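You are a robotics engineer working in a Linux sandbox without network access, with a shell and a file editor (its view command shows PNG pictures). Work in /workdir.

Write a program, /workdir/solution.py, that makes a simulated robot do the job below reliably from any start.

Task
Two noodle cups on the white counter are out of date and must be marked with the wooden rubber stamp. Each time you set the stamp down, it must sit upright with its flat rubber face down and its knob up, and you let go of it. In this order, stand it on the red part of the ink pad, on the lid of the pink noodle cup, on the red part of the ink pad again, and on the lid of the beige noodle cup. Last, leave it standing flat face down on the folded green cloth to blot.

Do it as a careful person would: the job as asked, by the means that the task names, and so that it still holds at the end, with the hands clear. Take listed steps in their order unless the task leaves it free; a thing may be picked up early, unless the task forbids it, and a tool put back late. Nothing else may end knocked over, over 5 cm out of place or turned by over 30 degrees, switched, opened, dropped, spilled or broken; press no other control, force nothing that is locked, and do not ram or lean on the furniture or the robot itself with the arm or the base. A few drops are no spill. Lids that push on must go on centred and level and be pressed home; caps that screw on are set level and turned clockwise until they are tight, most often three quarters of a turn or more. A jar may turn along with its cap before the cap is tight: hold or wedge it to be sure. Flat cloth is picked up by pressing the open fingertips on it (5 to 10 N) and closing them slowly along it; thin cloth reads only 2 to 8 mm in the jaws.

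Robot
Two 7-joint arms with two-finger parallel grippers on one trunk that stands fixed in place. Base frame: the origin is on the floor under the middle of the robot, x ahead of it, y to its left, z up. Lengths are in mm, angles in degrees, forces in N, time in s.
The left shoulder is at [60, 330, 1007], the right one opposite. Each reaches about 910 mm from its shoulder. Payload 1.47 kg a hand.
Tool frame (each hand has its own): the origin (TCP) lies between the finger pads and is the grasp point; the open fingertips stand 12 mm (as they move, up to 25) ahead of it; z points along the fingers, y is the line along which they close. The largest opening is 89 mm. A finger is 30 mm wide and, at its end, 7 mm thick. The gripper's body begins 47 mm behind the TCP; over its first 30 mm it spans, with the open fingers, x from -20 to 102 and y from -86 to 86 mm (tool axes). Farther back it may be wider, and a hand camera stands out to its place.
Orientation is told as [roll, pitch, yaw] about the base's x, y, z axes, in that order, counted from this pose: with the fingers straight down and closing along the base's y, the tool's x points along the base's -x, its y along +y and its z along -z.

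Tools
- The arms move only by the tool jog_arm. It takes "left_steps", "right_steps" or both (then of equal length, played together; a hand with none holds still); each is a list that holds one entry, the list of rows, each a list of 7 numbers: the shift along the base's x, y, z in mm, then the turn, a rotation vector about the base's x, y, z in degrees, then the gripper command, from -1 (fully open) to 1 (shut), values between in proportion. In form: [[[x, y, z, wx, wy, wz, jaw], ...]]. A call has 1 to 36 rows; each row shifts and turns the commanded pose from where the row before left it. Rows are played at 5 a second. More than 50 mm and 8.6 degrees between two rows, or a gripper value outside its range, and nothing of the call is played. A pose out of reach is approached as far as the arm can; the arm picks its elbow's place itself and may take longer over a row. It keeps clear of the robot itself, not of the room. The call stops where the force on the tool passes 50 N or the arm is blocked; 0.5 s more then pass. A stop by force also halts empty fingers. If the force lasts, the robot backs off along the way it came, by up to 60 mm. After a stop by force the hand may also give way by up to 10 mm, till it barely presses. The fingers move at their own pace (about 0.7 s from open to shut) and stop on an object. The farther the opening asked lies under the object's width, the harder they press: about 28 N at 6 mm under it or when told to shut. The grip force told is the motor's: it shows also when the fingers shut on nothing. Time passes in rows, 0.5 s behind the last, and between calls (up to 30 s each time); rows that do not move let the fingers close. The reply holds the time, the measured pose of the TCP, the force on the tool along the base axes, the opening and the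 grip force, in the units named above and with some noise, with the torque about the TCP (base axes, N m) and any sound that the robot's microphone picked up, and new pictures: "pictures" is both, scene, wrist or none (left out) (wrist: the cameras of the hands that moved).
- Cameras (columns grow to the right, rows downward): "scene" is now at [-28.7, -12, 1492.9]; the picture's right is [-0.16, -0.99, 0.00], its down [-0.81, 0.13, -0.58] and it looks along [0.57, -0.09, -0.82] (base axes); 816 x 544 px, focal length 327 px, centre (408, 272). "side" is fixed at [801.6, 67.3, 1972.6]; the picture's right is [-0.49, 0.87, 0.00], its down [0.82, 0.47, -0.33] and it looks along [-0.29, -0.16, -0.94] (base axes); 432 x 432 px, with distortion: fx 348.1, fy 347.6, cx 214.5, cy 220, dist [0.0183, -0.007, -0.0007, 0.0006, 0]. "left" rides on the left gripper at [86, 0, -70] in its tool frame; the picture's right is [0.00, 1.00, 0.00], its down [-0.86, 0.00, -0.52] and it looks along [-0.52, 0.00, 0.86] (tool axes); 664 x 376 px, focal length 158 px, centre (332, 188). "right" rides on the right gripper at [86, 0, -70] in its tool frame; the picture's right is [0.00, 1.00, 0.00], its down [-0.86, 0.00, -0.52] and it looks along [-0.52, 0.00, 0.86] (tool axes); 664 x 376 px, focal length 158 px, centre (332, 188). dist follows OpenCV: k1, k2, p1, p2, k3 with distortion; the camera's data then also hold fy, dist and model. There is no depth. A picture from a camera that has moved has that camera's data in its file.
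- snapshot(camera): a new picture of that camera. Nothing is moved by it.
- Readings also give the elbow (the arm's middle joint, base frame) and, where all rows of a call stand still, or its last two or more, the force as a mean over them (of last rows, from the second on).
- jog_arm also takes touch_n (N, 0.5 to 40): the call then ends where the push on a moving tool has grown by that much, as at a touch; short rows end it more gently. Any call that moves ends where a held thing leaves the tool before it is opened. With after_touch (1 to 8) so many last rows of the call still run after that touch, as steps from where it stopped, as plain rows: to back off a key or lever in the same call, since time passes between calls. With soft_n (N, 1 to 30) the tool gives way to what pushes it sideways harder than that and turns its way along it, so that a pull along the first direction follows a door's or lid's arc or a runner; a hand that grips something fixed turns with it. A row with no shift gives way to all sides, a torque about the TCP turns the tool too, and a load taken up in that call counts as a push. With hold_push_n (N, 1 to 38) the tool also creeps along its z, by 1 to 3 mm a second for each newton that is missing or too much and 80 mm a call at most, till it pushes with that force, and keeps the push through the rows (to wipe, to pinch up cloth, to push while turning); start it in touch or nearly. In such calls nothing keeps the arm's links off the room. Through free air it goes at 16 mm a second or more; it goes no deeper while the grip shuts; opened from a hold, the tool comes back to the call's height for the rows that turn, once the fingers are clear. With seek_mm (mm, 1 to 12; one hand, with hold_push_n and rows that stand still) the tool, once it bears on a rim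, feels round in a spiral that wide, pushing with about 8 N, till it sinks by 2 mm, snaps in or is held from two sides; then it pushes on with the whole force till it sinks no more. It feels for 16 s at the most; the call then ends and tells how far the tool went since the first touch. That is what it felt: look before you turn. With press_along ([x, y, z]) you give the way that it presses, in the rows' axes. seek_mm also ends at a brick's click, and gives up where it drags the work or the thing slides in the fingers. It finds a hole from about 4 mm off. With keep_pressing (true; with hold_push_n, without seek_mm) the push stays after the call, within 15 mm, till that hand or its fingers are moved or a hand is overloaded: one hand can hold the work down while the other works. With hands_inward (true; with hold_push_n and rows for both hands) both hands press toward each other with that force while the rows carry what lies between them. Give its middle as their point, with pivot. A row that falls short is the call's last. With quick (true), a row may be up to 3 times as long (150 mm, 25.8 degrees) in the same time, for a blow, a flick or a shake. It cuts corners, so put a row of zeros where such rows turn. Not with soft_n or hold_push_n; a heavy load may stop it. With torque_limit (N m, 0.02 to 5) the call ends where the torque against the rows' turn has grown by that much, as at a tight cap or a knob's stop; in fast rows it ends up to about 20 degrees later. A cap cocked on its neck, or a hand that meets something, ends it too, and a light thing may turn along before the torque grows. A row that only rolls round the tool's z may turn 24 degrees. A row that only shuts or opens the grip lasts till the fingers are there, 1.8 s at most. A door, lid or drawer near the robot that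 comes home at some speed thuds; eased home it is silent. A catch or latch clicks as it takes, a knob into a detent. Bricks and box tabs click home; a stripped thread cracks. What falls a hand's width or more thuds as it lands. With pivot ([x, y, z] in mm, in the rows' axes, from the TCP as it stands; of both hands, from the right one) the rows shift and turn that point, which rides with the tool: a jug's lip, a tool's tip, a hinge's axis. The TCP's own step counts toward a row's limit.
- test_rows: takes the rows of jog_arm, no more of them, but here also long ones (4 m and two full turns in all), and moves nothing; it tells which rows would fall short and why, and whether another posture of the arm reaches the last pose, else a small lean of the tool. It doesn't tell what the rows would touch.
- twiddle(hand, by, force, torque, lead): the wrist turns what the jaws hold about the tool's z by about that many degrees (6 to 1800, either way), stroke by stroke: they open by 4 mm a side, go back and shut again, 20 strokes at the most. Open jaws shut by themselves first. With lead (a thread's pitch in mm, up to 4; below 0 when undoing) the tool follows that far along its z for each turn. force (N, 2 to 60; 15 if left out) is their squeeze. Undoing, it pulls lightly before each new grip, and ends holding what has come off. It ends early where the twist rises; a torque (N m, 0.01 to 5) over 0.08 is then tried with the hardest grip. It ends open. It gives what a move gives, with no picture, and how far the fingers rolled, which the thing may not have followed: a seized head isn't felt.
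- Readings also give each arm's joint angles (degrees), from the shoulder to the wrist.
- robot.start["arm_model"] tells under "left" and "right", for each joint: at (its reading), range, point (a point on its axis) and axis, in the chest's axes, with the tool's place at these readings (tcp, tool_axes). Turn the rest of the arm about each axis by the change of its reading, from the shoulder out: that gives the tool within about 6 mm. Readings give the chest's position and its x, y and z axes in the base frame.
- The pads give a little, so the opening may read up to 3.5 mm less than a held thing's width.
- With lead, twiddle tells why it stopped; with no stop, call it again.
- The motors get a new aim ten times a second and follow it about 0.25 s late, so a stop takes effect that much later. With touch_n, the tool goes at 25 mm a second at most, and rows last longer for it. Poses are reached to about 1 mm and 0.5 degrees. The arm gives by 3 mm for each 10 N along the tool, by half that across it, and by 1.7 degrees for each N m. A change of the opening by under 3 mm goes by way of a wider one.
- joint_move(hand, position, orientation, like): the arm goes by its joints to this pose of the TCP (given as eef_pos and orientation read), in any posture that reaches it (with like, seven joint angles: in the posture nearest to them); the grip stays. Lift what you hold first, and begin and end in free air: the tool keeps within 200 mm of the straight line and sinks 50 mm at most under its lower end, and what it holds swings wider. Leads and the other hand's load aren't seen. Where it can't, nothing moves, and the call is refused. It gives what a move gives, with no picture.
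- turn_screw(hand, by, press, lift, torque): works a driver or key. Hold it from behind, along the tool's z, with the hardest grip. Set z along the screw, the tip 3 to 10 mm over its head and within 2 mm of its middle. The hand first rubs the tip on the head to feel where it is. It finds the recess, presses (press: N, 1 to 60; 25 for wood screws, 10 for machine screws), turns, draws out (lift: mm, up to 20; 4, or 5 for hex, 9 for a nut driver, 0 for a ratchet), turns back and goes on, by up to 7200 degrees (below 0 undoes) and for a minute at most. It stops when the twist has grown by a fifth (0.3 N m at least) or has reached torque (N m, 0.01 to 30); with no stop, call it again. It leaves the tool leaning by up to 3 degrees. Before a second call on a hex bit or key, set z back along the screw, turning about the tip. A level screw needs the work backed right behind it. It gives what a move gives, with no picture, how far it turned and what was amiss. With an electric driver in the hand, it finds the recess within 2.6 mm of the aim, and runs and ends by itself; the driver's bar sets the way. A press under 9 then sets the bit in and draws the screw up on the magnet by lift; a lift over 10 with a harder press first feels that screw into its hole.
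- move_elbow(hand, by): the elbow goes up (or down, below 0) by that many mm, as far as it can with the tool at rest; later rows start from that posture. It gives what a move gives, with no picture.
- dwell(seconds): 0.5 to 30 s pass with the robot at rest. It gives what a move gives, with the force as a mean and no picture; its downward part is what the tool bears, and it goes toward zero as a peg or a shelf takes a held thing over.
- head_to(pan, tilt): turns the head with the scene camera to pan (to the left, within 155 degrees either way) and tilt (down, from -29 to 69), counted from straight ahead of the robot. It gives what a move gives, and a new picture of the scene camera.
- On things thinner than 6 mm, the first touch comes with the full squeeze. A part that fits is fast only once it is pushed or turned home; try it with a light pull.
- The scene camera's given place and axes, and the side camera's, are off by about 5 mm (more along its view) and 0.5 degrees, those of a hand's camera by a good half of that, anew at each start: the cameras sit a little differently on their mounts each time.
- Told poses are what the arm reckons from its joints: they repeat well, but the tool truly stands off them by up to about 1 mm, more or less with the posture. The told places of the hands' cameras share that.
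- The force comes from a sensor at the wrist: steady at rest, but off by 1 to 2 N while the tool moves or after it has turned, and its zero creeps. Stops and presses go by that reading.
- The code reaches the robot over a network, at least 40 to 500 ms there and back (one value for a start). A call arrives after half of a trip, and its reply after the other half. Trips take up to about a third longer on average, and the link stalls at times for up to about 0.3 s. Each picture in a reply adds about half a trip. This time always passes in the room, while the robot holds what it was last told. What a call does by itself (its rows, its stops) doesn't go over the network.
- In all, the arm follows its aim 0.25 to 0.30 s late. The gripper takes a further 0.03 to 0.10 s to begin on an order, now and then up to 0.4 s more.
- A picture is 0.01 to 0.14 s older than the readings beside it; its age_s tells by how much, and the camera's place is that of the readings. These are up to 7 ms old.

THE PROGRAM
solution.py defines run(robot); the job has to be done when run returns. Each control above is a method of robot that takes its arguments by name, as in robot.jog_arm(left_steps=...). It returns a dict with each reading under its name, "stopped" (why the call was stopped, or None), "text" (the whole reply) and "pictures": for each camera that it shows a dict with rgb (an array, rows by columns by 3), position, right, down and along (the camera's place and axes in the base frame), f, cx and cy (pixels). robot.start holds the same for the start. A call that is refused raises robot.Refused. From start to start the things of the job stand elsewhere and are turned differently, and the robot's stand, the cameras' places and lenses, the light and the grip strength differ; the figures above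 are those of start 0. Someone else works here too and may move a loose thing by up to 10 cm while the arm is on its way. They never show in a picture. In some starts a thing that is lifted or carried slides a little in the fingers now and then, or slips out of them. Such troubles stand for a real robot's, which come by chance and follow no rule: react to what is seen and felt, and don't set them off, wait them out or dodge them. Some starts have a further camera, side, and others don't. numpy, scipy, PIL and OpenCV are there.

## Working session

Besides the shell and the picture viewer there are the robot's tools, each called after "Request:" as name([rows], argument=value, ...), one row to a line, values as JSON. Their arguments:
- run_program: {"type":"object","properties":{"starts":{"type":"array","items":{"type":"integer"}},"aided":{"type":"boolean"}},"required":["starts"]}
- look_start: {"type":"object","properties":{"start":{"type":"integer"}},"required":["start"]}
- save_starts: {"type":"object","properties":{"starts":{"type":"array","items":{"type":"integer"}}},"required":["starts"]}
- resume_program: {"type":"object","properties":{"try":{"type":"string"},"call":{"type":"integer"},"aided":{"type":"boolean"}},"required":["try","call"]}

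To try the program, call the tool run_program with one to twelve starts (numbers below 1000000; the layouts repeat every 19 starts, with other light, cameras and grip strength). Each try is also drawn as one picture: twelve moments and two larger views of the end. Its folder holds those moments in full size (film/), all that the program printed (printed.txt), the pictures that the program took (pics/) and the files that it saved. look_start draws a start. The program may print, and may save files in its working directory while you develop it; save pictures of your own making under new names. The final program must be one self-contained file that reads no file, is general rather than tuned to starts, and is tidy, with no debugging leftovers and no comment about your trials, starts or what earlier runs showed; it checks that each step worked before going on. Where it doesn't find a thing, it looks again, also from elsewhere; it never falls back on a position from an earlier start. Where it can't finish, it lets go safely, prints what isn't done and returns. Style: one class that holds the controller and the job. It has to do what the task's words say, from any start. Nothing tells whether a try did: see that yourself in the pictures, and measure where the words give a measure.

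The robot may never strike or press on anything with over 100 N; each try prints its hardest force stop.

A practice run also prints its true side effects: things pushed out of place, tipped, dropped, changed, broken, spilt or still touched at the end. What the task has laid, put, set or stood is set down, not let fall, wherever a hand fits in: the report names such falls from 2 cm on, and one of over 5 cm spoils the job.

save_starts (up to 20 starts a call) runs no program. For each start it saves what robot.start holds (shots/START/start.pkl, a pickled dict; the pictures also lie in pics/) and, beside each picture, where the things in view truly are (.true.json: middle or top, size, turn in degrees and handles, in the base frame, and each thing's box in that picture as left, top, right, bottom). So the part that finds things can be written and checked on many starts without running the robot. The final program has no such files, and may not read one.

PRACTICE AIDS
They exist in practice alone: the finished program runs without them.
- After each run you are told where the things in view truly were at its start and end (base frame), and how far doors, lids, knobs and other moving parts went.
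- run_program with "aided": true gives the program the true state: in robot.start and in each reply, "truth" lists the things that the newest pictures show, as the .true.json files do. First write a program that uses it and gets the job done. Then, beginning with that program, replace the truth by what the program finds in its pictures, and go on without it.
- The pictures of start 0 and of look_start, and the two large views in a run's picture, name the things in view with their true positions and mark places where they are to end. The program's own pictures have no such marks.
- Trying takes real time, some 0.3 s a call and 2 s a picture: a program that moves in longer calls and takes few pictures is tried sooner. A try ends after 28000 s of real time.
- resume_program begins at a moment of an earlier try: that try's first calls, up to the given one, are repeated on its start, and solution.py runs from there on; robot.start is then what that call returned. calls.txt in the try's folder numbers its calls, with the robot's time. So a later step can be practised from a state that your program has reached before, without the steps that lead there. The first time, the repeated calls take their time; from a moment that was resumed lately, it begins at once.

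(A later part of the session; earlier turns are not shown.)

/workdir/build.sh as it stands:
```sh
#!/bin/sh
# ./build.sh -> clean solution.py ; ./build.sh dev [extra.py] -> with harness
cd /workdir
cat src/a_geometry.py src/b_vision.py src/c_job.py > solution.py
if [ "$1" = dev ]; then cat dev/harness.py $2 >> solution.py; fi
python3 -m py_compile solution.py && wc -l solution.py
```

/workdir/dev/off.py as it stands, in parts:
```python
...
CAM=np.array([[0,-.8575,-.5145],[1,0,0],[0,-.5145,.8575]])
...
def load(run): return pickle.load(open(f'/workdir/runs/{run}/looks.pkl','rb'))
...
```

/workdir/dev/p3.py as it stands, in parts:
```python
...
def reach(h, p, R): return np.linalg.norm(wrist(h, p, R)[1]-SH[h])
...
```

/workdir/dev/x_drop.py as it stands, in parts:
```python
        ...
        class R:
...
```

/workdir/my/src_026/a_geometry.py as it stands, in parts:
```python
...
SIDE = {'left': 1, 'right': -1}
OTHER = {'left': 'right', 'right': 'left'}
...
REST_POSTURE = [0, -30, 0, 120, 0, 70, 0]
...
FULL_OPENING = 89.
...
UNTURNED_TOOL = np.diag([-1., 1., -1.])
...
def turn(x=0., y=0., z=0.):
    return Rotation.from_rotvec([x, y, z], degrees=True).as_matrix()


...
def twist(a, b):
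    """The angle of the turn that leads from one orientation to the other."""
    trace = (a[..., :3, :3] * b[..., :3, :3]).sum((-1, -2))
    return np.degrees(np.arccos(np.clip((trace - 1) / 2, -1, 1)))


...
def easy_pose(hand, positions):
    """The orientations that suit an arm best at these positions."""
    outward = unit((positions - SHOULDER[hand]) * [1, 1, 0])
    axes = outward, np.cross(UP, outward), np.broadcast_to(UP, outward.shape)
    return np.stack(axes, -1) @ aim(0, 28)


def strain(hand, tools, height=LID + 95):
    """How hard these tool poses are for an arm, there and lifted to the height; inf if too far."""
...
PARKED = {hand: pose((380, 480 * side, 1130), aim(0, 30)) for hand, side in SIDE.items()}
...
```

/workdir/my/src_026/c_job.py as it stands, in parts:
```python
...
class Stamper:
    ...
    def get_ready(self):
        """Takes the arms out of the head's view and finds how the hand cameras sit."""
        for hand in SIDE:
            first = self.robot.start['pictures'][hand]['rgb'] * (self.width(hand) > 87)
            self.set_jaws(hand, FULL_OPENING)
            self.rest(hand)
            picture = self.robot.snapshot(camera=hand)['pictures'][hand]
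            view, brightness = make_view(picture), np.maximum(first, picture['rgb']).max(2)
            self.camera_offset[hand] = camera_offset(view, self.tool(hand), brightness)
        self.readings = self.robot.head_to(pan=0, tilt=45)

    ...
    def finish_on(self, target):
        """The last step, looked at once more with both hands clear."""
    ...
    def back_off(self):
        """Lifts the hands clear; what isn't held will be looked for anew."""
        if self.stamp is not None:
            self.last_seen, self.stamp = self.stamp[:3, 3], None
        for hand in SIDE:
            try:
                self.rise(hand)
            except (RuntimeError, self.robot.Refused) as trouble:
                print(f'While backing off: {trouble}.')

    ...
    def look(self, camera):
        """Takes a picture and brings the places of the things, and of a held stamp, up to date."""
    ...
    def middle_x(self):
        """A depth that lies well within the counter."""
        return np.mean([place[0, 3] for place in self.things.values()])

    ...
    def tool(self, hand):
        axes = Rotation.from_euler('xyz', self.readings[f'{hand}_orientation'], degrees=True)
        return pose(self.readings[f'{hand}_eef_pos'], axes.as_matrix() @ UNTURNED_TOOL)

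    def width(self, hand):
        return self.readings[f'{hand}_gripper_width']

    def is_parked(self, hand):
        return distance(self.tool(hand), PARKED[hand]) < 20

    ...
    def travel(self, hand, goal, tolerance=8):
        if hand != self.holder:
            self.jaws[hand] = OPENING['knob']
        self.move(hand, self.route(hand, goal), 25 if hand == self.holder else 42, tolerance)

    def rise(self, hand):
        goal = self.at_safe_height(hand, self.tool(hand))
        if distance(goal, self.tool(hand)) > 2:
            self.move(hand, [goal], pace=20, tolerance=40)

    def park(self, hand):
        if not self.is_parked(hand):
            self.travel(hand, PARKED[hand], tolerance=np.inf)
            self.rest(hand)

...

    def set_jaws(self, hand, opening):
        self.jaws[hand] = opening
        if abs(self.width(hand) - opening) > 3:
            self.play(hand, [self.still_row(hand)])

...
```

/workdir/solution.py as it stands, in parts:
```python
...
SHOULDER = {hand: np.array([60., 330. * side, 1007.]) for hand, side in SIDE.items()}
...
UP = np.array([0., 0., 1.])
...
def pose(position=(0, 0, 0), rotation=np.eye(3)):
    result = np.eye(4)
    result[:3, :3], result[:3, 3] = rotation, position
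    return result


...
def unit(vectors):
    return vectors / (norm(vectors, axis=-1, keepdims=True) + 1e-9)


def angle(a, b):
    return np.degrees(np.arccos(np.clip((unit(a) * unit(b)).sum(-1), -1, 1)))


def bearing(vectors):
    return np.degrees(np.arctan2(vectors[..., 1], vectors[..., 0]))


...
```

View /workdir/my/sheet026.png

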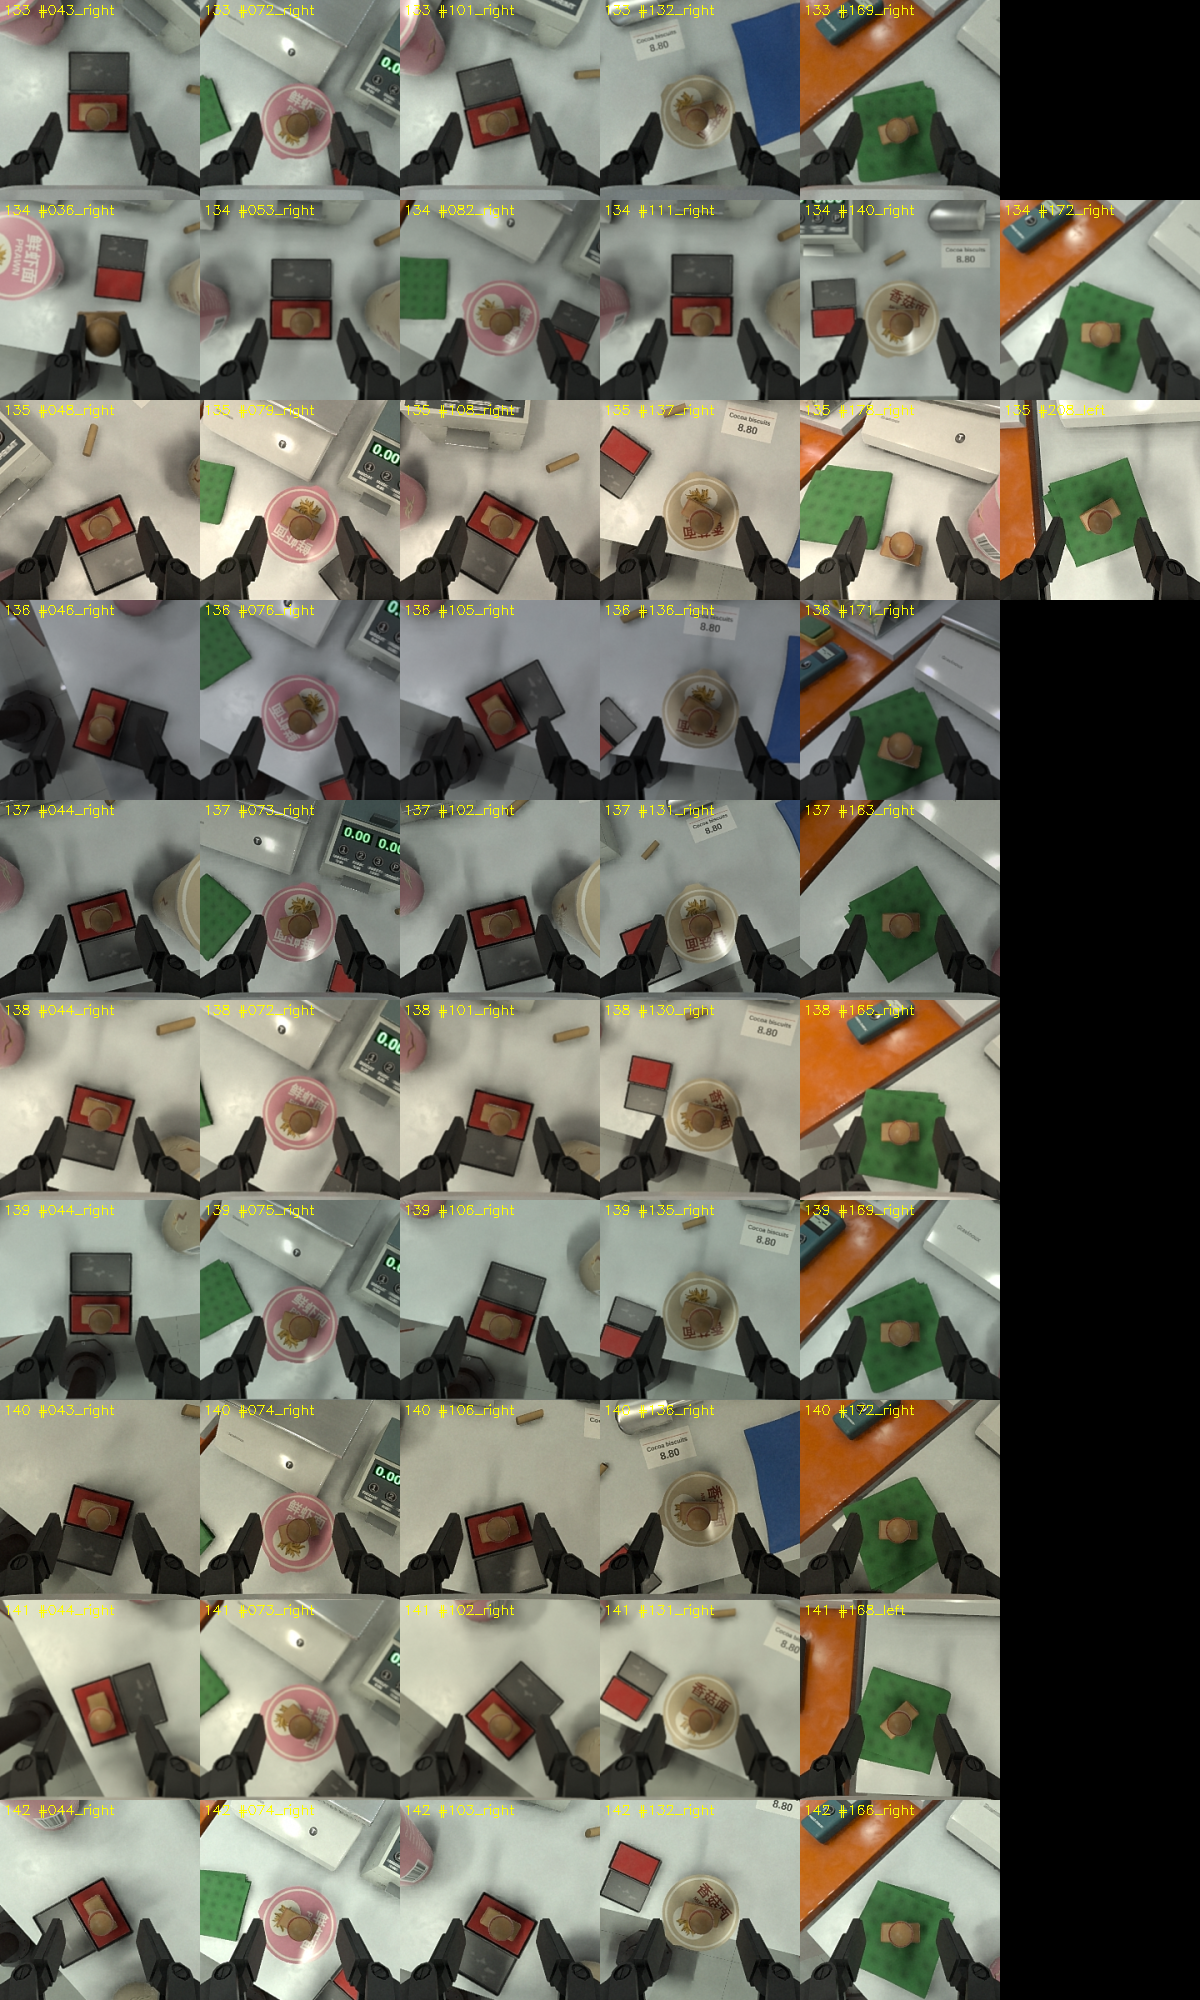

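```bash
cd /workdir && grep -n -B6 -A10 "did not reach" runs/024_start1/out.txt | cut -c1-220; cat > dev/x_move.py <<'E'
def _setup(job, px):
    mv = job.move
    def move(hand, poses, pace=15, tolerance=8):
        try: mv(hand, poses, pace, tolerance)
        except RuntimeError:
            print('    MOVE', hand, 'aim', np.round(poses[-1][:3, 3]), 'at', np.round(job.tool(hand)[:3, 3]), 'twist', round(float(twist(poses[-1], job.tool(hand)))), 'strain', np.round(strain(hand, np.array(poses), 0), 1), 'j', np.round(job.readings[hand + '_joint angles']), job.readings['text'][:300].replace('\n', ' | '))
            raise
    job.move = move
E
./build.sh dev dev/x_move.py
```

```text
94- 127.3 #126 look ['scene'] beig clot ink  pink | knob [ 733. -310.  992.] tilt 0 yaw 91 err [-1. -1.  0.] true tilt 0 yaw 91.0 cpu 0.1
95- 127.3 #127 choose_spot ['cloth'] [-0. -0.] cpu 0.0
96- 127.3 #129 look ['right'] beig ink  pink | knob [ 733. -310.  992.] tilt 0 yaw 91 err [-1. -1.  0.] true tilt 0 yaw 91.0 cpu 0.2
97- 130.3 #131 look ['right'] beig pink | knob [ 750. -180.  992.] tilt 0 yaw 101 err [-2. -1.  0.] true tilt 0 yaw 101.0 cpu 0.3
98- 133.1 #133 look ['right'] beig clot pink | knob [751. -30. 992.] tilt 0 yaw 112 err [-1. -1. -0.] true tilt 0 yaw 112.0 cpu 0.2
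99-DROP 4 near [ 729.   54. 1000.] call 134
100:On the way to the cloth: the right hand did not reach its aim.
101- 137.4 #136 choose_spot ['cloth'] [-0. -0.] cpu 0.0
102- 137.4 #138 look ['right'] beig clot ink  pink | knob [733.  57. 997.] tilt 0 yaw 119 err [-1. -1. 20.] true tilt 0 yaw 119.0 cpu 0.2
103- 140.1 #140 look ['right'] clot | knob [742. 174. 989.] tilt 2 yaw 128 err [ 0. -0. 16.] true tilt 1 yaw 129.0 cpu 0.2
104- 143.1 #141 carry []  cpu 0.5
105- 143.1 #142 look ['right'] clot | knob [667. 251. 902.] tilt 2 yaw 133 err [-0.  0. 17.] true tilt 0 yaw 134.0 cpu 0.2
106- 144.5 #144 look ['right'] clot | knob [665. 252. 899.] tilt 0 yaw 136 err [-1. -1. 16.] true tilt 2 yaw 136.0 cpu 0.2
107- 148.8 #147 touch_down ['right']  | knob [664. 253. 897.] tilt 0 yaw 135 w 29.0 F [0.3, 0.4, 1.0] j [ 37.  55.  10.  66. -16.  13.   8.] cpu 0.0
108- 148.8 #148 look ['right'] clot | knob [664. 253. 897.] tilt 0 yaw 135 err [-1. -1. 16.] true tilt 0 yaw 136.0 cpu 0.1
109- 151.7 #151 look ['right'] clot cpu 0.1
110- 151.7 #151 watch_stamp ['right']  | knob [664. 253. 881.] tilt 0 yaw 135 err [-1. -1.  0.] true tilt 0 yaw 135.0 cpu 0.1
1418 solution.py
```

Request:
run_program(starts=[135,134], aided=true)

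```text
start 135: the program ran to its end; ended at 216 s after 149 calls; force stops 0; side effects: none; picture: runs/027_start135/film.png
truly, at the start (base frame, mm): rubber stamp middle [642.0, 79.0, 839.0], turned -16.0 degrees; ink pad top [752.0, -146.0, 814.0], turned 67.0 degrees; prawn noodle cup middle [768.0, 44.0, 856.0], turned 87.0 degrees; mushroom noodle cup middle [660.0, -358.0, 856.0], turned 110.0 degrees; folded cleaning cloth middle [708.0, 318.0, 810.0], turned -162.0 degrees
truly, at the end (base frame, mm): rubber stamp middle [687.0, 291.0, 859.0], turned -61.0 degrees; ink pad top [752.0, -146.0, 814.0], turned 67.0 degrees; prawn noodle cup middle [768.0, 44.0, 856.0], turned 87.0 degrees; mushroom noodle cup middle [660.0, -358.0, 856.0], turned 110.0 degrees; folded cleaning cloth middle [708.0, 318.0, 810.0], turned -162.0 degrees
truly, parts that move: shop scale tare button slides from 0 (shut) to 2 (open) mm: -0 at the start, -0 to -0 on the way, -0 at the end; biscuit price key slides from 0 (shut) to 2 (open) mm: -0 at the start, -0 to -0 on the way, -0 at the end; rusk price key slides from 0 (shut) to 2 (open) mm: -0 at the start, -0 to -0 on the way, -0 at the end; sweets price key slides from 0 (shut) to 2 (open) mm: -0 at the start, -0 to -0 on the way, -0 at the end; left counter drawer slides from 0 (shut) to 380 (open) mm: 0 at the start, 0 to 0 on the way, 0 at the end; print key slides from 0 (shut) to 2 (open) mm: -0 at the start, -0 to -0 on the way, -0 at the end; printer lid turns from 0 (shut) to 105 (open) degrees: -0 at the start, -0 to -0 on the way, -0 at the end; right counter drawer slides from 0 (shut) to 380 (open) mm: 0 at the start, 0 to 0 on the way, 0 at the end
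Both cups are stamped and the stamp stands on the cloth.

start 134: the program ran to its end; ended at 184 s after 153 calls; force stops 0; side effects: none; picture: runs/027_start134/film.png
truly, at the start (base frame, mm): rubber stamp middle [602.0, -30.0, 839.0], turned 119.0 degrees; ink pad top [714.0, -145.0, 814.0], turned -86.0 degrees; prawn noodle cup middle [716.0, 35.0, 856.0], turned -178.0 degrees; mushroom noodle cup middle [736.0, -309.0, 856.0], turned -118.0 degrees; folded cleaning cloth middle [665.0, 257.0, 810.0], turned -153.0 degrees
truly, at the end (base frame, mm): rubber stamp middle [666.0, 255.0, 859.0], turned 134.0 degrees; ink pad top [714.0, -145.0, 814.0], turned -86.0 degrees; prawn noodle cup middle [716.0, 35.0, 856.0], turned -178.0 degrees; mushroom noodle cup middle [736.0, -309.0, 856.0], turned -118.0 degrees; folded cleaning cloth middle [665.0, 257.0, 810.0], turned -153.0 degrees
truly, parts that move: biscuit price key slides from 0 (shut) to 2 (open) mm: -0 at the start, -0 to -0 on the way, -0 at the end; rusk price key slides from 0 (shut) to 2 (open) mm: -0 at the start, -0 to -0 on the way, -0 at the end; sweets price key slides from 0 (shut) to 2 (open) mm: -0 at the start, -0 to -0 on the way, -0 at the end; left counter drawer slides from 0 (shut) to 380 (open) mm: 0 at the start, 0 to 0 on the way, 0 at the end; shop scale tare button slides from 0 (shut) to 2 (open) mm: -0 at the start, -0 to -0 on the way, -0 at the end; print key slides from 0 (shut) to 2 (open) mm: -0 at the start, -0 to -0 on the way, -0 at the end; printer lid turns from 0 (shut) to 105 (open) degrees: -0 at the start, -0 to -0 on the way, -0 at the end; scan key slides from 0 (shut) to 2 (open) mm: -0 at the start, -0 to -0 on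 the way, -0 at the end
>ink pad: the beige cup is not seen where it was.
Both cups are stamped and the stamp stands on the cloth.
```

```bash
cd /workdir; cat > /tmp/a.py <<'E'
import sys,glob; sys.path.insert(0,'/workdir/dev')
from off import *
for run in ('026_start135','027_start135'):
  print(run)
  for f in sorted(glob.glob(f'/workdir/runs/{run}/pics/*right.json'))[-14:]:
    p=json.load(open(f)); A=np.column_stack([p['right'],p['down'],p['along']]); R=A@CAM.T
    t=pose(np.array(p['position'])-R@[86,0,-70],R)
    along=t[:3,2]; ts=SHOULDER['right']-t[:3,3]+247*along; inward=unit(ts-along*(ts@along))
    print(f[-14:],t[:3,3].round(),'tilt',angle(t[:3,2],-UP).round(),'head',bearing(t[:3,2]).round(),'stretch',norm(ts-76*inward).round(),'strain',strain('right',t).round(1))
E
python3 /tmp/a.py; sed -n '/stand_on \[.beige/,$p' runs/027_start135/out.txt | cut -c1-200; grep -n -B6 -A6 "not seen" runs/027_start134/out.txt | cut -c1-200
```

```text
026_start135
130_right.json [ 656. -360. 1000.] tilt 28.0 head 12.0 stretch 454.0 strain 0.1
133_right.json [ 655. -360.  982.] tilt 28.0 head 12.0 stretch 447.0 strain 0.1
137_right.json [ 655. -360. 1035.] tilt 28.0 head 12.0 stretch 468.0 strain 0.1
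141_right.json [ 650. -360. 1031.] tilt 60.0 head -1.0 stretch 349.0 strain 1.1
144_right.json [ 652. -359.  978.] tilt 59.0 head -2.0 stretch 342.0 strain 1.1
152_right.json [ 652. -360.  998.] tilt 60.0 head -1.0 stretch 344.0 strain 1.1
154_right.json [ 740. -230.  997.] tilt 60.0 head 8.0 stretch 438.0 strain 1.1
157_right.json [773. -81. 998.] tilt 60.0 head 19.0 stretch 506.0 strain 1.1
159_right.json [739.  70. 997.] tilt 60.0 head 29.0 stretch 538.0 strain 1.1
166_right.json [720. 127. 999.] tilt 60.0 head 33.0 stretch 553.0 strain 1.1
169_right.json [664. 176. 912.] tilt 60.0 head 25.0 stretch 541.0 strain 1.3
171_right.json [664. 176. 884.] tilt 60.0 head 25.0 stretch 543.0 strain 1.3
174_right.json [665. 176. 867.] tilt 60.0 head 25.0 stretch 546.0 strain 1.3
178_right.json [664. 175. 920.] tilt 60.0 head 25.0 stretch 540.0 strain 1.3
027_start135
130_right.json [ 654. -360. 1001.] tilt 28.0 head 13.0 stretch 453.0 strain 0.1
133_right.json [ 655. -361.  983.] tilt 28.0 head 12.0 stretch 448.0 strain 0.1
137_right.json [ 655. -360. 1035.] tilt 28.0 head 11.0 stretch 468.0 strain 0.1
140_right.json [ 651. -360. 1033.] tilt 52.0 head -2.0 stretch 371.0 strain 0.6
144_right.json [ 651. -359.  978.] tilt 52.0 head -3.0 stretch 357.0 strain 0.6
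151_right.json [ 653. -359. 1000.] tilt 52.0 head -3.0 stretch 362.0 strain 0.6
153_right.json [ 741. -230.  999.] tilt 52.0 head 7.0 stretch 455.0 strain 0.6
156_right.json [774. -79. 999.] tilt 52.0 head 18.0 stretch 523.0 strain 0.6
158_right.json [738.  69. 999.] tilt 52.0 head 29.0 stretch 552.0 strain 0.6
160_right.json [696. 221. 932.] tilt 52.0 head 40.0 stretch 600.0 strain 0.8
162_right.json [683. 285. 912.] tilt 52.0 head 44.0 stretch 634.0 strain 2.2
165_right.json [681. 287. 907.] tilt 52.0 head 43.0 stretch 634.0 strain 2.3
168_right.json [680. 286. 889.] tilt 52.0 head 42.0 stretch 633.0 strain 2.2
172_right.json [680. 286. 943.] tilt 52.0 head 42.0 stretch 634.0 strain 2.2
 160.4 #115 stand_on ['beige cup']  cpu 2.6
 160.4 #116 choose_grip ['cloth'] right knob tilt 52 head -2 strain 0.6 cam 0.8 cpu 0.2
 164.0 #118 look ['right'] beig ink  pink cpu 0.1
 164.0 #118 watch_stamp ['right']  | knob [ 661. -359.  973.] tilt 0 yaw 72 err [-0.  0.  0.] true tilt 0 yaw -107.0 cpu 0.1
 170.4 #121 look ['right'] beig ink  pink cpu 0.1
 170.4 #121 watch_stamp ['right']  | knob [ 661. -359.  973.] tilt 0 yaw 73 err [-0.  0.  0.] true tilt 0 yaw -107.0 cpu 0.2
 174.8 #123 take_hold ['right', 'knob']  | knob [ 661. -359.  973.] tilt 0 yaw 73 err [-0.  0.  0.] true tilt 0 yaw -107.0 w 30.7 F [0.3, 0.4, 0.3] j [ 27.   8. -38. 134. -36. -15.  34.] cpu 0.0
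 176.5 #125 look ['scene'] beig clot ink  pink | knob [ 661. -360.  993.] tilt 0 yaw 72 err [-1. -1. -0.] true tilt 0 yaw -107.0 cpu 0.1
 176.5 #126 choose_spot ['cloth'] [-27. -14.] cpu 0.0
 176.5 #128 look ['right'] beig ink  pink | knob [ 662. -359.  993.] tilt 2 yaw 68 err [ 1. -0.  0.] true tilt 0 yaw -107.0 cpu 0.2
 182.6 #130 look ['right'] ink  pink | knob [ 749. -228.  992.] tilt 2 yaw 81 err [-1. -0.  1.] true tilt 0 yaw -98.0 cpu 0.1
 186.6 #132 look ['right'] clot | knob [782. -75. 992.] tilt 3 yaw 93 err [-1.  1.  0.] true tilt 1 yaw -87.0 cpu 0.2
 189.9 #134 look ['right'] clot ink  pink | knob [745.  75. 992.] tilt 2 yaw 103 err [-1.  1.  0.] true tilt 0 yaw -76.0 cpu 0.1
 193.5 #136 look ['right'] clot pink | knob [702. 227. 926.] tilt 3 yaw 114 err [-1.  0.  1.] true tilt 0 yaw -65.0 cpu 0.2
 196.3 #137 carry []  cpu 1.1
 196.3 #138 look ['right'] clot | knob [688. 292. 905.] tilt 2 yaw 120 err [-1. -0. -0.] true tilt 0 yaw -60.0 cpu 0.2
 198.4 #140 look ['right'] clot | knob [686. 294. 899.] tilt 0 yaw 120 err [-1. -0.  0.] true tilt 2 yaw -60.0 cpu 0.2
 203.9 #142 touch_down ['right']  | knob [686. 293. 883.] tilt 0 yaw 119 w 30.7 F [0.0, 0.0, 0.7] j [ 37.  71.  15.  45. -37.  15.  21.] cpu 0.0
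 203.9 #143 look ['right'] clot | knob [686. 293. 883.] tilt 0 yaw 119 err [-1.  1.  1.] true tilt 2 yaw -61.0 cpu 0.3
 208.0 #146 look ['right'] clot cpu 0.1
 208.0 #146 watch_stamp ['right']  | knob [686. 291. 881.] tilt 0 yaw 118 err [-1. -0.  0.] true tilt 0 yaw -61.0 cpu 0.1
 208.0 #146 set_down ['cloth'] True cpu 1.9
 208.0 #146 stand_on ['cloth']  cpu 2.7
 215.3 #148 rest ['right']  cpu 0.0
 215.3 #149 look ['scene'] beig clot ink  pink cpu 0.1
Both cups are stamped and the stamp stands on the cloth.
offsets {'left': array([ 2.7, -0.5, -1.3]), 'right': array([ 1.1, -2.3, -1.7])}
13-  26.3 #20 watch_stamp ['right']  | knob [602. -30. 861.] tilt 0 yaw 119 err [-0.  0.  0.] true tilt 0 yaw 119.0 cpu 0.2
14-  29.2 #22 take_hold ['right', 'knob']  | knob [602. -30. 861.] tilt 0 yaw 119 err [-0.  0.  0.] true tilt 0 yaw 119.0 w 31.2 F [0.0, 0.1, -0.1] j [ 18.  21.  10. 119. -12.  12.  10.] cpu 0.0
15-  30.6 #24 look ['scene'] clot ERR cloth 12 | knob [602. -30. 882.] tilt 0 yaw 119 err [-0.  0.  1.] true tilt 0 yaw 119.0 cpu 0.1
16-  30.6 #25 choose_spot ['ink pad'] [-0. -0.] cpu 0.0
17-  30.6 #27 look ['right'] clot ink  pink ERR cloth 13 | knob [603. -30. 881.] tilt 4 yaw 120 err [1. 0. 0.] true tilt 0 yaw 119.0 cpu 0.2
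18-  34.6 #29 look ['right'] ink  | knob [ 650. -114.  894.] tilt 4 yaw 101 err [ 0. -0. -0.] true tilt 0 yaw 101.0 cpu 0.4
19:On the way to the ink pad: the beige cup is not seen where it was.
20-  37.4 #31 look ['right'] beig clot ink  pink ERR cloth 13 | knob [ 650. -115.  999.] tilt 4 yaw 101 err [-0. -1. -0.] true tilt 0 yaw 101.0 cpu 0.2
21-  37.4 #32 choose_spot ['ink pad'] [-0.  0.] cpu 0.0
22-  37.4 #34 look ['right'] beig clot ink  pink ERR cloth 13 | knob [ 650. -115.  999.] tilt 4 yaw 101 err [-0. -1. -0.] true tilt 0 yaw 101.0 cpu 0.2
23-  42.1 #36 look ['right'] beig ink  pink | knob [ 712. -144.  894.] tilt 0 yaw 95 err [ 0. -0. -0.] true tilt 4 yaw 94.0 cpu 0.2
24-  43.8 #37 carry []  cpu 0.5
25-  43.8 #38 look ['right'] beig ink  pink | knob [ 713. -144.  900.] tilt 0 yaw 94 err [0. 0. 0.] true tilt 3 yaw 94.0 cpu 0.2
```

```bash
cd /workdir && cat > solution.py <<'E'
def run(robot):
    print(robot.start['text'][:1500])
    r = robot.test_rows(right_steps=[[[-20, 60, -30, 0, 0, 5, 1], [-20, 60, -30, 0, 0, 5, 1], [-5, 40, -30, 0, 0, 3, 1]]])
    print(r['text'][:700])
    r = robot.test_rows(right_steps=[[[-20, 60, 0, 0, 0, 5, 1], [-20, 60, 0, 0, 0, 5, 1], [-5, 40, 0, 0, 0, 3, 1], [0, 0, -90, 0, 0, 0, 1]]])
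    print(r['text'][:700])
E
```

```text
(no output)
```

Request:
resume_program(try="026_start135", call=135, aided=true)

```text
start 135: the program ran to its end; ended at 193 s after 2 calls; force stops 0; side effects: stamp is still touched; picture: runs/028_start135/film.png
truly, at the start (base frame, mm): rubber stamp middle [642.0, 79.0, 839.0], turned -16.0 degrees; ink pad top [752.0, -146.0, 814.0], turned 67.0 degrees; prawn noodle cup middle [768.0, 44.0, 856.0], turned 87.0 degrees; mushroom noodle cup middle [660.0, -358.0, 856.0], turned 110.0 degrees; folded cleaning cloth middle [708.0, 318.0, 810.0], turned -162.0 degrees
truly, at the end (base frame, mm): rubber stamp middle [727.0, 133.0, 968.0], turned -72.0 degrees; ink pad top [752.0, -146.0, 814.0], turned 67.0 degrees; prawn noodle cup middle [768.0, 44.0, 856.0], turned 87.0 degrees; mushroom noodle cup middle [660.0, -358.0, 856.0], turned 110.0 degrees; folded cleaning cloth middle [708.0, 318.0, 810.0], turned -162.0 degrees; shop scale tare button middle [896.0, 160.0, 864.0], slid to -0.0 (shut 0.0, open 2.0); biscuit price key middle [928.0, -24.0, 887.0], slid to -0.0 (shut 0.0, open 2.0); rusk price key middle [928.0, -61.0, 887.0], slid to -0.0 (shut 0.0, open 2.0); sweets price key middle [928.0, -99.0, 887.0], slid to -0.0 (shut 0.0, open 2.0); ink pad middle [719.0, -132.0, 808.0], turned 67.0 degrees; print key middle [928.0, -136.0, 887.0], slid to -0.0 (shut 0.0, open 2.0); left counter drawer middle [720.0, 60.0, 645.0], slid to 0.0 (shut 0.0, open 380.0); shop scale middle [1040.0, 220.0, 1010.0], turned -90.0 degrees; label printer middle [987.0, -80.0, 842.0], turned -90.0 degrees; printer lid middle [1052.0, -80.0, 889.0], turned to -0.0 degrees (shut 0.0, open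 105.0); empty roll core middle [874.0, -245.0, 808.0], turned -150.0 degrees
truly, parts that move: shop scale tare button slides from 0 (shut) to 2 (open) mm: -0 at the start, -0 to -0 on the way, -0 at the end; biscuit price key slides from 0 (shut) to 2 (open) mm: -0 at the start, -0 to -0 on the way, -0 at the end; rusk price key slides from 0 (shut) to 2 (open) mm: -0 at the start, -0 to -0 on the way, -0 at the end; sweets price key slides from 0 (shut) to 2 (open) mm: -0 at the start, -0 to -0 on the way, -0 at the end; left counter drawer slides from 0 (shut) to 380 (open) mm: 0 at the start, 0 to 0 on the way, 0 at the end; print key slides from 0 (shut) to 2 (open) mm: -0 at the start, -0 to -0 on the way, -0 at the end; printer lid turns from 0 (shut) to 105 (open) degrees: -0 at the start, -0 to -0 on the way, -0 at the end; right counter drawer slides from 0 (shut) to 380 (open) mm: 0 at the start, 0 to 0 on the way, 0 at the end
time_s: 191.7
left_eef_pos: [379.9, 479.8, 1130.1]
left_orientation: [0.2, 30.1, 180.0]
left_wrist_force: [0.8, -0.2, -0.4]
left_torque: [-0.01, 0.06, 0.03]
left_gripper_width: 89.0
left_finger_force: 0.1
left_joint angles: [-5.1, -48.4, -19.1, 137.7, -3.8, 60.6, -20.7]
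left_elbow: [-127.0, 330.9, 1238.9]
right_eef_pos: [720.9, 128.1, 996.0]
right_orientation: [-0.6, 60.2, -147.8]
right_wrist_force: [0.2, 0.2, 0.3]
right_torque: [-0.08, 0.08, -0.03]
right_gripper_width: 30.7
right_finger_force: 27.8
right_joint angles: [24.6, 69.2, 69.5, 31.5, 90.3, -42.6, -147.6]
right_elbow: [295.0, -168.0, 1094.0]
right hand out of reach, approached as far as the arm can: row 3 (row 3: the arm is stretched; short by 8.0 mm and 0.0 degrees)
right joints allow a turn about the tool's z of: [330.0, -30.0]
chest position: [-0.1, -0.0, 1007.0]
chest axes: [[1.0, 0.0, 0.0], [0.0, 1.0, 0.0], [0.0, 0.0, 1.0]]
head pan, tilt: [0.0, 44.9]
right hand would fall short: row 1, 2, 3 (row 1: the arm is stretched; short by 47.0 mm and 3.0 degrees; another posture of the arm reaches the last pose)
right hand would fall short: row 1, 2, 3, 4 (row 1: the arm is stretched; short by 60.0 mm and 4.0 degrees; another posture of the arm reaches the last pose)
```

```bash
cd /workdir && ./build.sh >/dev/null; python3 - <<'E'
import glob,re
import numpy as np
n=0
for f in sorted(glob.glob('/workdir/runs/0[12]*/out.txt')):
    last=''
    for l in open(f):
        if 'choose_grip' in l: last=re.sub(r' cpu.*','',l.split('choose_grip')[1]).strip()
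        m=re.search(r'(take_hold|touch_down).* j \[(.*?)\]',l)
        if m:
            j=np.array(m.group(2).split(),float); n+=1
            if j[5]<-3: print(f.split('/')[-2],m.group(1),j,last)
print(n)
E
grep -h "another posture" runs/02[2-7]*/out.txt | wc -l
```

```text
011_start10 take_hold [ 24.  46.  -5.  90.  17.  -9. -10.] ['pink cup'] right knob tilt 52 head 16 strain 0.6 cam 0.8
011_start10 touch_down [ 10.  47.  12.  90.  14.  -9. -23.] ['ink pad'] right knob tilt 52 head 29 strain 1.3 cam 0.8
011_start10 take_hold [-16.  33.  21. 101.  42. -18. -47.] ['cloth'] right knob tilt 60 head -3 strain 1.1 cam 0.9
011_start2 take_hold [-53.  15.  58. 139.  23. -30. -28.] ['cloth'] right knob tilt 60 head -2 strain 1.1 cam 0.9
011_start3 take_hold [-58.  28.  64. 127.  43. -33. -55.] ['cloth'] right knob tilt 60 head -11 strain 1.1 cam 0.9
013_start5 touch_down [ 11.   0.  -8. 149.  14.  -5. -12.] ['cloth'] right block tilt 12 head -17 strain 2.3 cam 0.2
023_start10 take_hold [20. 46. -5. 91. -7. -8. 11.] ['pink cup'] right knob tilt 52 head 17 strain 0.6 cam 0.8
023_start10 touch_down [ 8. 46. 10. 91. -5. -9. -5.] ['ink pad'] right knob tilt 52 head 28 strain 1.4 cam 0.8
023_start13 take_hold [ 22.  19.   1. 131.   3. -15.  -2.] ['pink cup'] right knob tilt 44 head 22 strain 0.3 cam 0.7
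023_start13 touch_down [ 32.  20.  -9. 131.  -1. -14.   4.] ['ink pad'] right knob tilt 44 head 32 strain 0.7 cam 0.7
023_start3 take_hold [-29.  15.  21. 132.   3. -27.  -8.] ['cloth'] right knob tilt 60 head -8 strain 1.1 cam 0.9
024_start1 touch_down [ 39.  31. -28. 114. -26.  -4.  44.] ['ink pad'] right knob tilt 44 head 45 strain 0.8 cam 0.7
024_start12 take_hold [ 145.  -86.  -86.  112.   -7.   -8. -107.] ['cloth'] left knob tilt 12 head -39 strain 9.6 cam -0.2
024_start12 touch_down [ 96.   2. -93. 149.  10.  -5.  -6.] ['cloth'] left knob tilt 36 head -54 strain 0.1 cam 0.6
025_start7 take_hold [ 30.  16. -25. 137. -25. -18.  27.] ['pink cup'] right knob tilt 44 head 10 strain 0.3 cam 0.7
027_start135 take_hold [ 27.   8. -38. 134. -36. -15.  34.] ['cloth'] right knob tilt 52 head -2 strain 0.6 cam 0.8
317
16
```

```bash
cd /workdir && python3 - <<'E'
p='src/c_job.py'; s=open(p).read()
def rep(a,b):
    global s
    assert s.count(a)==1,a
    s=s.replace(a,b)
rep("""                self.rise(hand)
            except""","""                self.rise(hand)
                self.unfold_wrist(hand)
            except""")
rep("""            self.set_jaws(hand, FULL_OPENING)
            self.rest(hand)
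""","""            self.set_jaws(hand, FULL_OPENING)
            self.rest(hand, PARKED[hand])
""")
old=s[s.index("    def park(self, hand):"):s.index("    def set_jaws(self")]
new='''    def unfold_wrist(self, hand):
        """Puts a wrist right that has swung round backward, where it shortens the arm's reach."""
        roll, bend = self.readings[f'{hand}_joint angles'][4:6]
        if hand == self.holder and bend < 0 and abs(roll) > 60:
            point = np.array([self.middle_x() - 50, 150 * SIDE[hand], 1130])
            self.park(OTHER[hand])
            self.travel(hand, pose(point, self.tool(hand)[:3, :3]), tolerance=40)
            self.rest(hand, pose(point, easy_pose(hand, point)))

    def park(self, hand):
        if not self.is_parked(hand):
            self.travel(hand, PARKED[hand], tolerance=np.inf)
            self.rest(hand, PARKED[hand])

    def rest(self, hand, place):
        """Brings an arm that is in free air to this tool pose, in its usual posture."""
        axes = Rotation.from_matrix(place[:3, :3] @ UNTURNED_TOOL)
        try:
            self.readings = self.robot.joint_move(
                hand=hand, position=place[:3, 3].tolist(), like=REST_POSTURE,
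                orientation=axes.as_euler('xyz', degrees=True).tolist())
        except self.robot.Refused:
            self.travel(hand, place, tolerance=60)

'''
rep(old,new)
open(p,'w').write(s)
E
cat > dev/x_resume.py <<'E'
# resume while the right hand holds the stamp by its knob on the way to the cloth
def _setup(job, px):
    def run():
        job.jaws['right'] = 0; job.jaws['left'] = job.width('left')
        job.look('scene'); job.look('right')
        t = px.truth['rubber stamp']
        job.holder, job.part = 'right', 'knob'
        job.held = inv(job.tool('right')) @ pose(np.array(t['centre']) - [0, 0, 39], turn(z=t['yaw']))
        print('things', {k: np.round(v[:2, 3]) for k, v in job.things.items()})
        job.back_off()
        print('joints', job.readings['right_joint angles'], job.readings['right_eef_pos'])
        job.finish_on('cloth')
        print('finished')
    job.run = run
E
./build.sh dev dev/x_resume.py
```

```text
1434 solution.py
```

Request:
resume_program(try="026_start135", call=135, aided=true)

```text
start 135: the program ran to its end; ended at 273 s after 62 calls; force stops 0; side effects: none; picture: runs/029_start135/film.png
truly, at the start (base frame, mm): rubber stamp middle [642.0, 79.0, 839.0], turned -16.0 degrees; ink pad top [752.0, -146.0, 814.0], turned 67.0 degrees; prawn noodle cup middle [768.0, 44.0, 856.0], turned 87.0 degrees; mushroom noodle cup middle [660.0, -358.0, 856.0], turned 110.0 degrees; folded cleaning cloth middle [708.0, 318.0, 810.0], turned -162.0 degrees
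truly, at the end (base frame, mm): rubber stamp middle [708.0, 314.0, 859.0], turned -48.0 degrees; ink pad top [752.0, -146.0, 814.0], turned 67.0 degrees; prawn noodle cup middle [768.0, 44.0, 856.0], turned 87.0 degrees; mushroom noodle cup middle [660.0, -358.0, 856.0], turned 110.0 degrees; folded cleaning cloth middle [708.0, 318.0, 810.0], turned -162.0 degrees
truly, parts that move: shop scale tare button slides from 0 (shut) to 2 (open) mm: -0 at the start, -0 to -0 on the way, -0 at the end; biscuit price key slides from 0 (shut) to 2 (open) mm: -0 at the start, -0 to -0 on the way, -0 at the end; rusk price key slides from 0 (shut) to 2 (open) mm: -0 at the start, -0 to -0 on the way, -0 at the end; sweets price key slides from 0 (shut) to 2 (open) mm: -0 at the start, -0 to -0 on the way, -0 at the end; print key slides from 0 (shut) to 2 (open) mm: -0 at the start, -0 to -0 on the way, -0 at the end; left counter drawer slides from 0 (shut) to 380 (open) mm: 0 at the start, 0 to 0 on the way, 0 at the end; printer lid turns from 0 (shut) to 105 (open) degrees: -0 at the start, -0 to -0 on the way, -0 at the end; scan key slides from 0 (shut) to 2 (open) mm: -0 at the start, -0 to -0 on the way, -0 at the end
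things {'beige cup': array([ 662., -362.]), 'cloth': array([711., 311.])}
While backing off: the right hand did not reach its aim.
joints [24.8, 69.1, 69.9, 30.6, 90.9, -43.1, -148.8] [719.8, 126.3, 1000.1]
finished
```

```bash
cd /workdir && cut -c1-240 runs/029_start135/out.txt | head -50
```

```text
   0.0 #1 look ['scene'] beig clot ERR cloth 15 cpu 0.2
   0.0 #2 look ['right'] clot cpu 0.2
things {'beige cup': array([ 662., -362.]), 'cloth': array([711., 311.])}
While backing off: the right hand did not reach its aim.
joints [24.8, 69.1, 69.9, 30.6, 90.9, -43.1, -148.8] [719.8, 126.3, 1000.1]
 198.5 #5 look ['right'] clot ERR cloth 8 | knob [728. 131. 995.] tilt 3 yaw -72 err [ 1. -1.  1.] true tilt 0 yaw -72.0 cpu 0.2
 198.5 #6 look ['scene'] beig clot ERR cloth 8 | knob [728. 131. 995.] tilt 3 yaw -72 err [ 1. -1.  1.] true tilt 0 yaw -72.0 cpu 0.2
    test: right hand would fall short: row 1 (row 1: the arm is stretched; short by 10.0 mm and 0.0 degrees; another posture of the arm reaches the last pose)
    test: right hand would fall short: row 1, 2, 3 (row 1: the arm is stretched; short by 10.0 mm and 0.0 degrees; another posture of the arm reaches the last pose)
 204.2 #11 look ['right'] beig clot ink  pink ERR cloth 8 | knob [ 594.   45. 1011.] tilt 30 yaw -71 err [ 2. -1.  0.] true tilt 30 yaw -72.0 cpu 0.3
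    test: right hand would fall short: row 1, 2, 3 (row 1: the arm is stretched; short by 106.0 mm and 13.0 degrees; another posture of the arm reaches the last pose)
    test: right hand would fall short: row 1, 2, 3 (row 1: the arm is stretched; short by 108.0 mm and 12.0 degrees; another posture of the arm reaches the last pose)
 204.2 #13 choose_spot ['cloth'] None cpu 0.0
 204.2 #13 set_down ['cloth'] False cpu 0.0
 204.2 #13 pass_on ['cloth'] False cpu 0.1
 204.2 #14 choose_spot ['counter'] [675. 180.] cpu 0.0
 204.2 #16 look ['right'] beig clot ink  pink ERR cloth 8 | knob [ 594.   45. 1011.] tilt 30 yaw -71 err [ 2. -1.  0.] true tilt 30 yaw -72.0 cpu 0.2
 211.0 #18 look ['right'] clot pink | knob [653. 161. 899.] tilt 4 yaw -62 err [ 2. -1.  1.] true tilt 5 yaw -62.0 cpu 0.2
 213.4 #19 carry []  cpu 0.4
 213.4 #20 look ['right'] clot pink ERR cloth 8 | knob [675. 179. 906.] tilt 0 yaw -60 err [ 2. -1.  1.] true tilt 3 yaw -60.0 cpu 0.2
 215.7 #22 look ['right'] clot ERR cloth 8 | knob [674. 180. 879.] tilt 0 yaw -60 err [1. 0. 1.] true tilt 3 yaw -60.0 cpu 0.2
 221.4 #24 touch_down ['right']  | knob [675. 180. 863.] tilt 0 yaw -60 w 30.7 F [0.2, 0.0, 0.8] j [   9.   74.   70.   74.   56.  -33. -110.] cpu 0.0
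 221.4 #25 look ['right'] clot ERR cloth 9 | knob [675. 180. 863.] tilt 0 yaw -60 err [ 1. -0.  1.] true tilt 2 yaw -60.0 cpu 0.2
 225.6 #28 look ['right'] clot pink cpu 0.1
 225.6 #28 watch_stamp ['right']  | knob [676. 179. 861.] tilt 0 yaw -61 err [ 2. -1.  0.] true tilt 0 yaw -61.0 cpu 0.2
 225.6 #28 set_down ['counter'] True cpu 1.2
    REFUSED joint_move it found no way there; nothing moved
 234.0 #31 rest ['right']  cpu 0.0
 234.0 #32 choose_grip ['cloth'] left knob tilt 28 head -16 strain 0.0 cam 0.5 cpu 0.8
 237.9 #34 look ['left'] clot pink cpu 0.1
 237.9 #34 watch_stamp ['left']  | knob [673. 181. 861.] tilt 0 yaw -60 err [-1.  1.  0.] true tilt 0 yaw -61.0 cpu 0.2
 243.1 #37 look ['left'] clot ERR cloth 8 cpu 0.2
 243.1 #37 watch_stamp ['left']  | knob [673. 181. 861.] tilt 0 yaw -60 err [-1.  1.  0.] true tilt 0 yaw -61.0 cpu 0.2
 246.8 #39 take_hold ['left', 'knob']  | knob [673. 181. 861.] tilt 0 yaw -60 err [-1.  3. -0.] true tilt 0 yaw -61.0 w 30.7 F [0.2, -0.2, 0.1] j [ 14.  22.  -0. 117.   2.  13.  -3.] cpu 0.0
 248.3 #41 look ['scene'] beig ink  pink | knob [672. 180. 881.] tilt 0 yaw -60 err [-1.  2. -0.] true tilt 0 yaw -61.0 cpu 0.2
 248.3 #42 choose_spot ['cloth'] [ 0. -0.] cpu 0.0
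 248.3 #44 look ['left'] clot pink | knob [672. 180. 881.] tilt 0 yaw -60 err [-1.  2. -0.] true tilt 0 yaw -61.0 cpu 0.2
 253.3 #46 look ['left'] clot pink | knob [711. 292. 900.] tilt 0 yaw -49 err [-2.  2. -0.] true tilt 0 yaw -49.0 cpu 0.2
 255.6 #47 carry []  cpu 0.4
 255.6 #48 look ['left'] clot pink | knob [706. 311. 906.] tilt 0 yaw -47 err [-1.  2. -0.] true tilt 0 yaw -47.0 cpu 0.2
 257.6 #50 look ['left'] clot | knob [706. 317. 899.] tilt 0 yaw -48 err [-2.  2.  0.] true tilt 0 yaw -48.0 cpu 0.2
 263.1 #52 touch_down ['left']  | knob [707. 316. 881.] tilt 0 yaw -48 w 30.7 F [0.2, 0.1, 0.5] j [  5.  23.  -4. 112.   5.  17.  -6.] cpu 0.0
 263.1 #53 look ['left'] clot | knob [707. 316. 881.] tilt 0 yaw -48 err [-1.  2.  0.] true tilt 0 yaw -48.0 cpu 0.2
 267.1 #56 look ['left'] clot pink cpu 0.1
 267.1 #56 watch_stamp ['left']  | knob [707. 315. 881.] tilt 0 yaw -48 err [-1.  1.  0.] true tilt 0 yaw -48.0 cpu 0.1
 267.1 #56 set_down ['cloth'] True cpu 1.1
 267.1 #56 stand_on ['cloth']  cpu 4.6
 272.4 #58 rest ['left']  cpu 0.0
 272.4 #59 look ['scene'] beig clot ink  pink cpu 0.1
finished
```

```bash
cd /workdir && cat > dev/x_probe.py <<'E'
def _setup(job, px):
    def run():
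        job.jaws['right'] = 0; job.jaws['left'] = job.width('left'); h = 'right'
        def say(tag): print(tag, np.round(job.readings['right_joint angles']), np.round(job.readings['right_eef_pos']), px.t)
        def jm(place, like):
            axes = Rotation.from_matrix(place[:3, :3] @ UNTURNED_TOOL)
            try:
                job.readings = px.joint_move(hand=h, position=place[:3, 3].tolist(), like=like, orientation=axes.as_euler('xyz', degrees=True).tolist()); return True
            except px.Refused: return False
        point = np.array([660., -150, 1130])
        job.move(h, [pose(point, job.tool(h)[:3, :3])], 25, 40); say('moved')
        for name, place, like in (('same place', pose(point, easy_pose(h, point)), REST_POSTURE),
                                  ('lower', pose(point + [0, 0, -60], easy_pose(h, point)), REST_POSTURE),
                                  ('aside', pose(point + [0, -200, 0], easy_pose(h, point + [0, -200, 0])), REST_POSTURE),
                                  ('park', PARKED[h], REST_POSTURE)):
            ok = jm(place, like); say(f'{name} {ok}')
            if ok: break
    job.run = run
E
./build.sh dev dev/x_probe.py
```

```text
1438 solution.py
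```

Request:
resume_program(try="026_start135", call=135, aided=true)

```text
start 135: the program ran to its end; ended at 200 s after 8 calls; force stops 0; side effects: stamp is still touched; picture: runs/030_start135/film.png
truly, at the start (base frame, mm): rubber stamp middle [642.0, 79.0, 839.0], turned -16.0 degrees; ink pad top [752.0, -146.0, 814.0], turned 67.0 degrees; prawn noodle cup middle [768.0, 44.0, 856.0], turned 87.0 degrees; mushroom noodle cup middle [660.0, -358.0, 856.0], turned 110.0 degrees; folded cleaning cloth middle [708.0, 318.0, 810.0], turned -162.0 degrees
truly, at the end (base frame, mm): rubber stamp middle [667.0, -146.0, 1102.0], turned -72.0 degrees; ink pad top [752.0, -146.0, 814.0], turned 67.0 degrees; prawn noodle cup middle [768.0, 44.0, 856.0], turned 87.0 degrees; mushroom noodle cup middle [660.0, -358.0, 856.0], turned 110.0 degrees; folded cleaning cloth middle [708.0, 318.0, 810.0], turned -162.0 degrees; ink pad middle [719.0, -132.0, 808.0], turned 67.0 degrees; print key middle [928.0, -136.0, 887.0], slid to -0.0 (shut 0.0, open 2.0); sweets price key middle [928.0, -99.0, 887.0], slid to -0.0 (shut 0.0, open 2.0); rusk price key middle [928.0, -61.0, 887.0], slid to -0.0 (shut 0.0, open 2.0); biscuit price key middle [928.0, -24.0, 887.0], slid to -0.0 (shut 0.0, open 2.0); empty roll core middle [874.0, -245.0, 808.0], turned -150.0 degrees; label printer middle [987.0, -80.0, 842.0], turned -90.0 degrees
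truly, parts that move: shop scale tare button slides from 0 (shut) to 2 (open) mm: -0 at the start, -0 to -0 on the way, -0 at the end; biscuit price key slides from 0 (shut) to 2 (open) mm: -0 at the start, -0 to -0 on the way, -0 at the end; rusk price key slides from 0 (shut) to 2 (open) mm: -0 at the start, -0 to -0 on the way, -0 at the end; sweets price key slides from 0 (shut) to 2 (open) mm: -0 at the start, -0 to -0 on the way, -0 at the end; print key slides from 0 (shut) to 2 (open) mm: -0 at the start, -0 to -0 on the way, -0 at the end; left counter drawer slides from 0 (shut) to 380 (open) mm: 0 at the start, 0 to 0 on the way, 0 at the end; printer lid turns from 0 (shut) to 105 (open) degrees: -0 at the start, -0 to -0 on the way, -0 at the end
moved [ -47.   47.  101.   92.  108.  -41. -150.] [ 660. -150. 1130.] 198.4
same place False [ -47.   47.  101.   92.  108.  -41. -150.] [ 660. -150. 1130.] 198.4
lower False [ -47.   47.  101.   92.  108.  -41. -150.] [ 660. -150. 1130.] 198.4
aside False [ -47.   47.  101.   92.  108.  -41. -150.] [ 660. -150. 1130.] 198.4
park False [ -47.   47.  101.   92.  108.  -41. -150.] [ 660. -150. 1130.] 198.4
```

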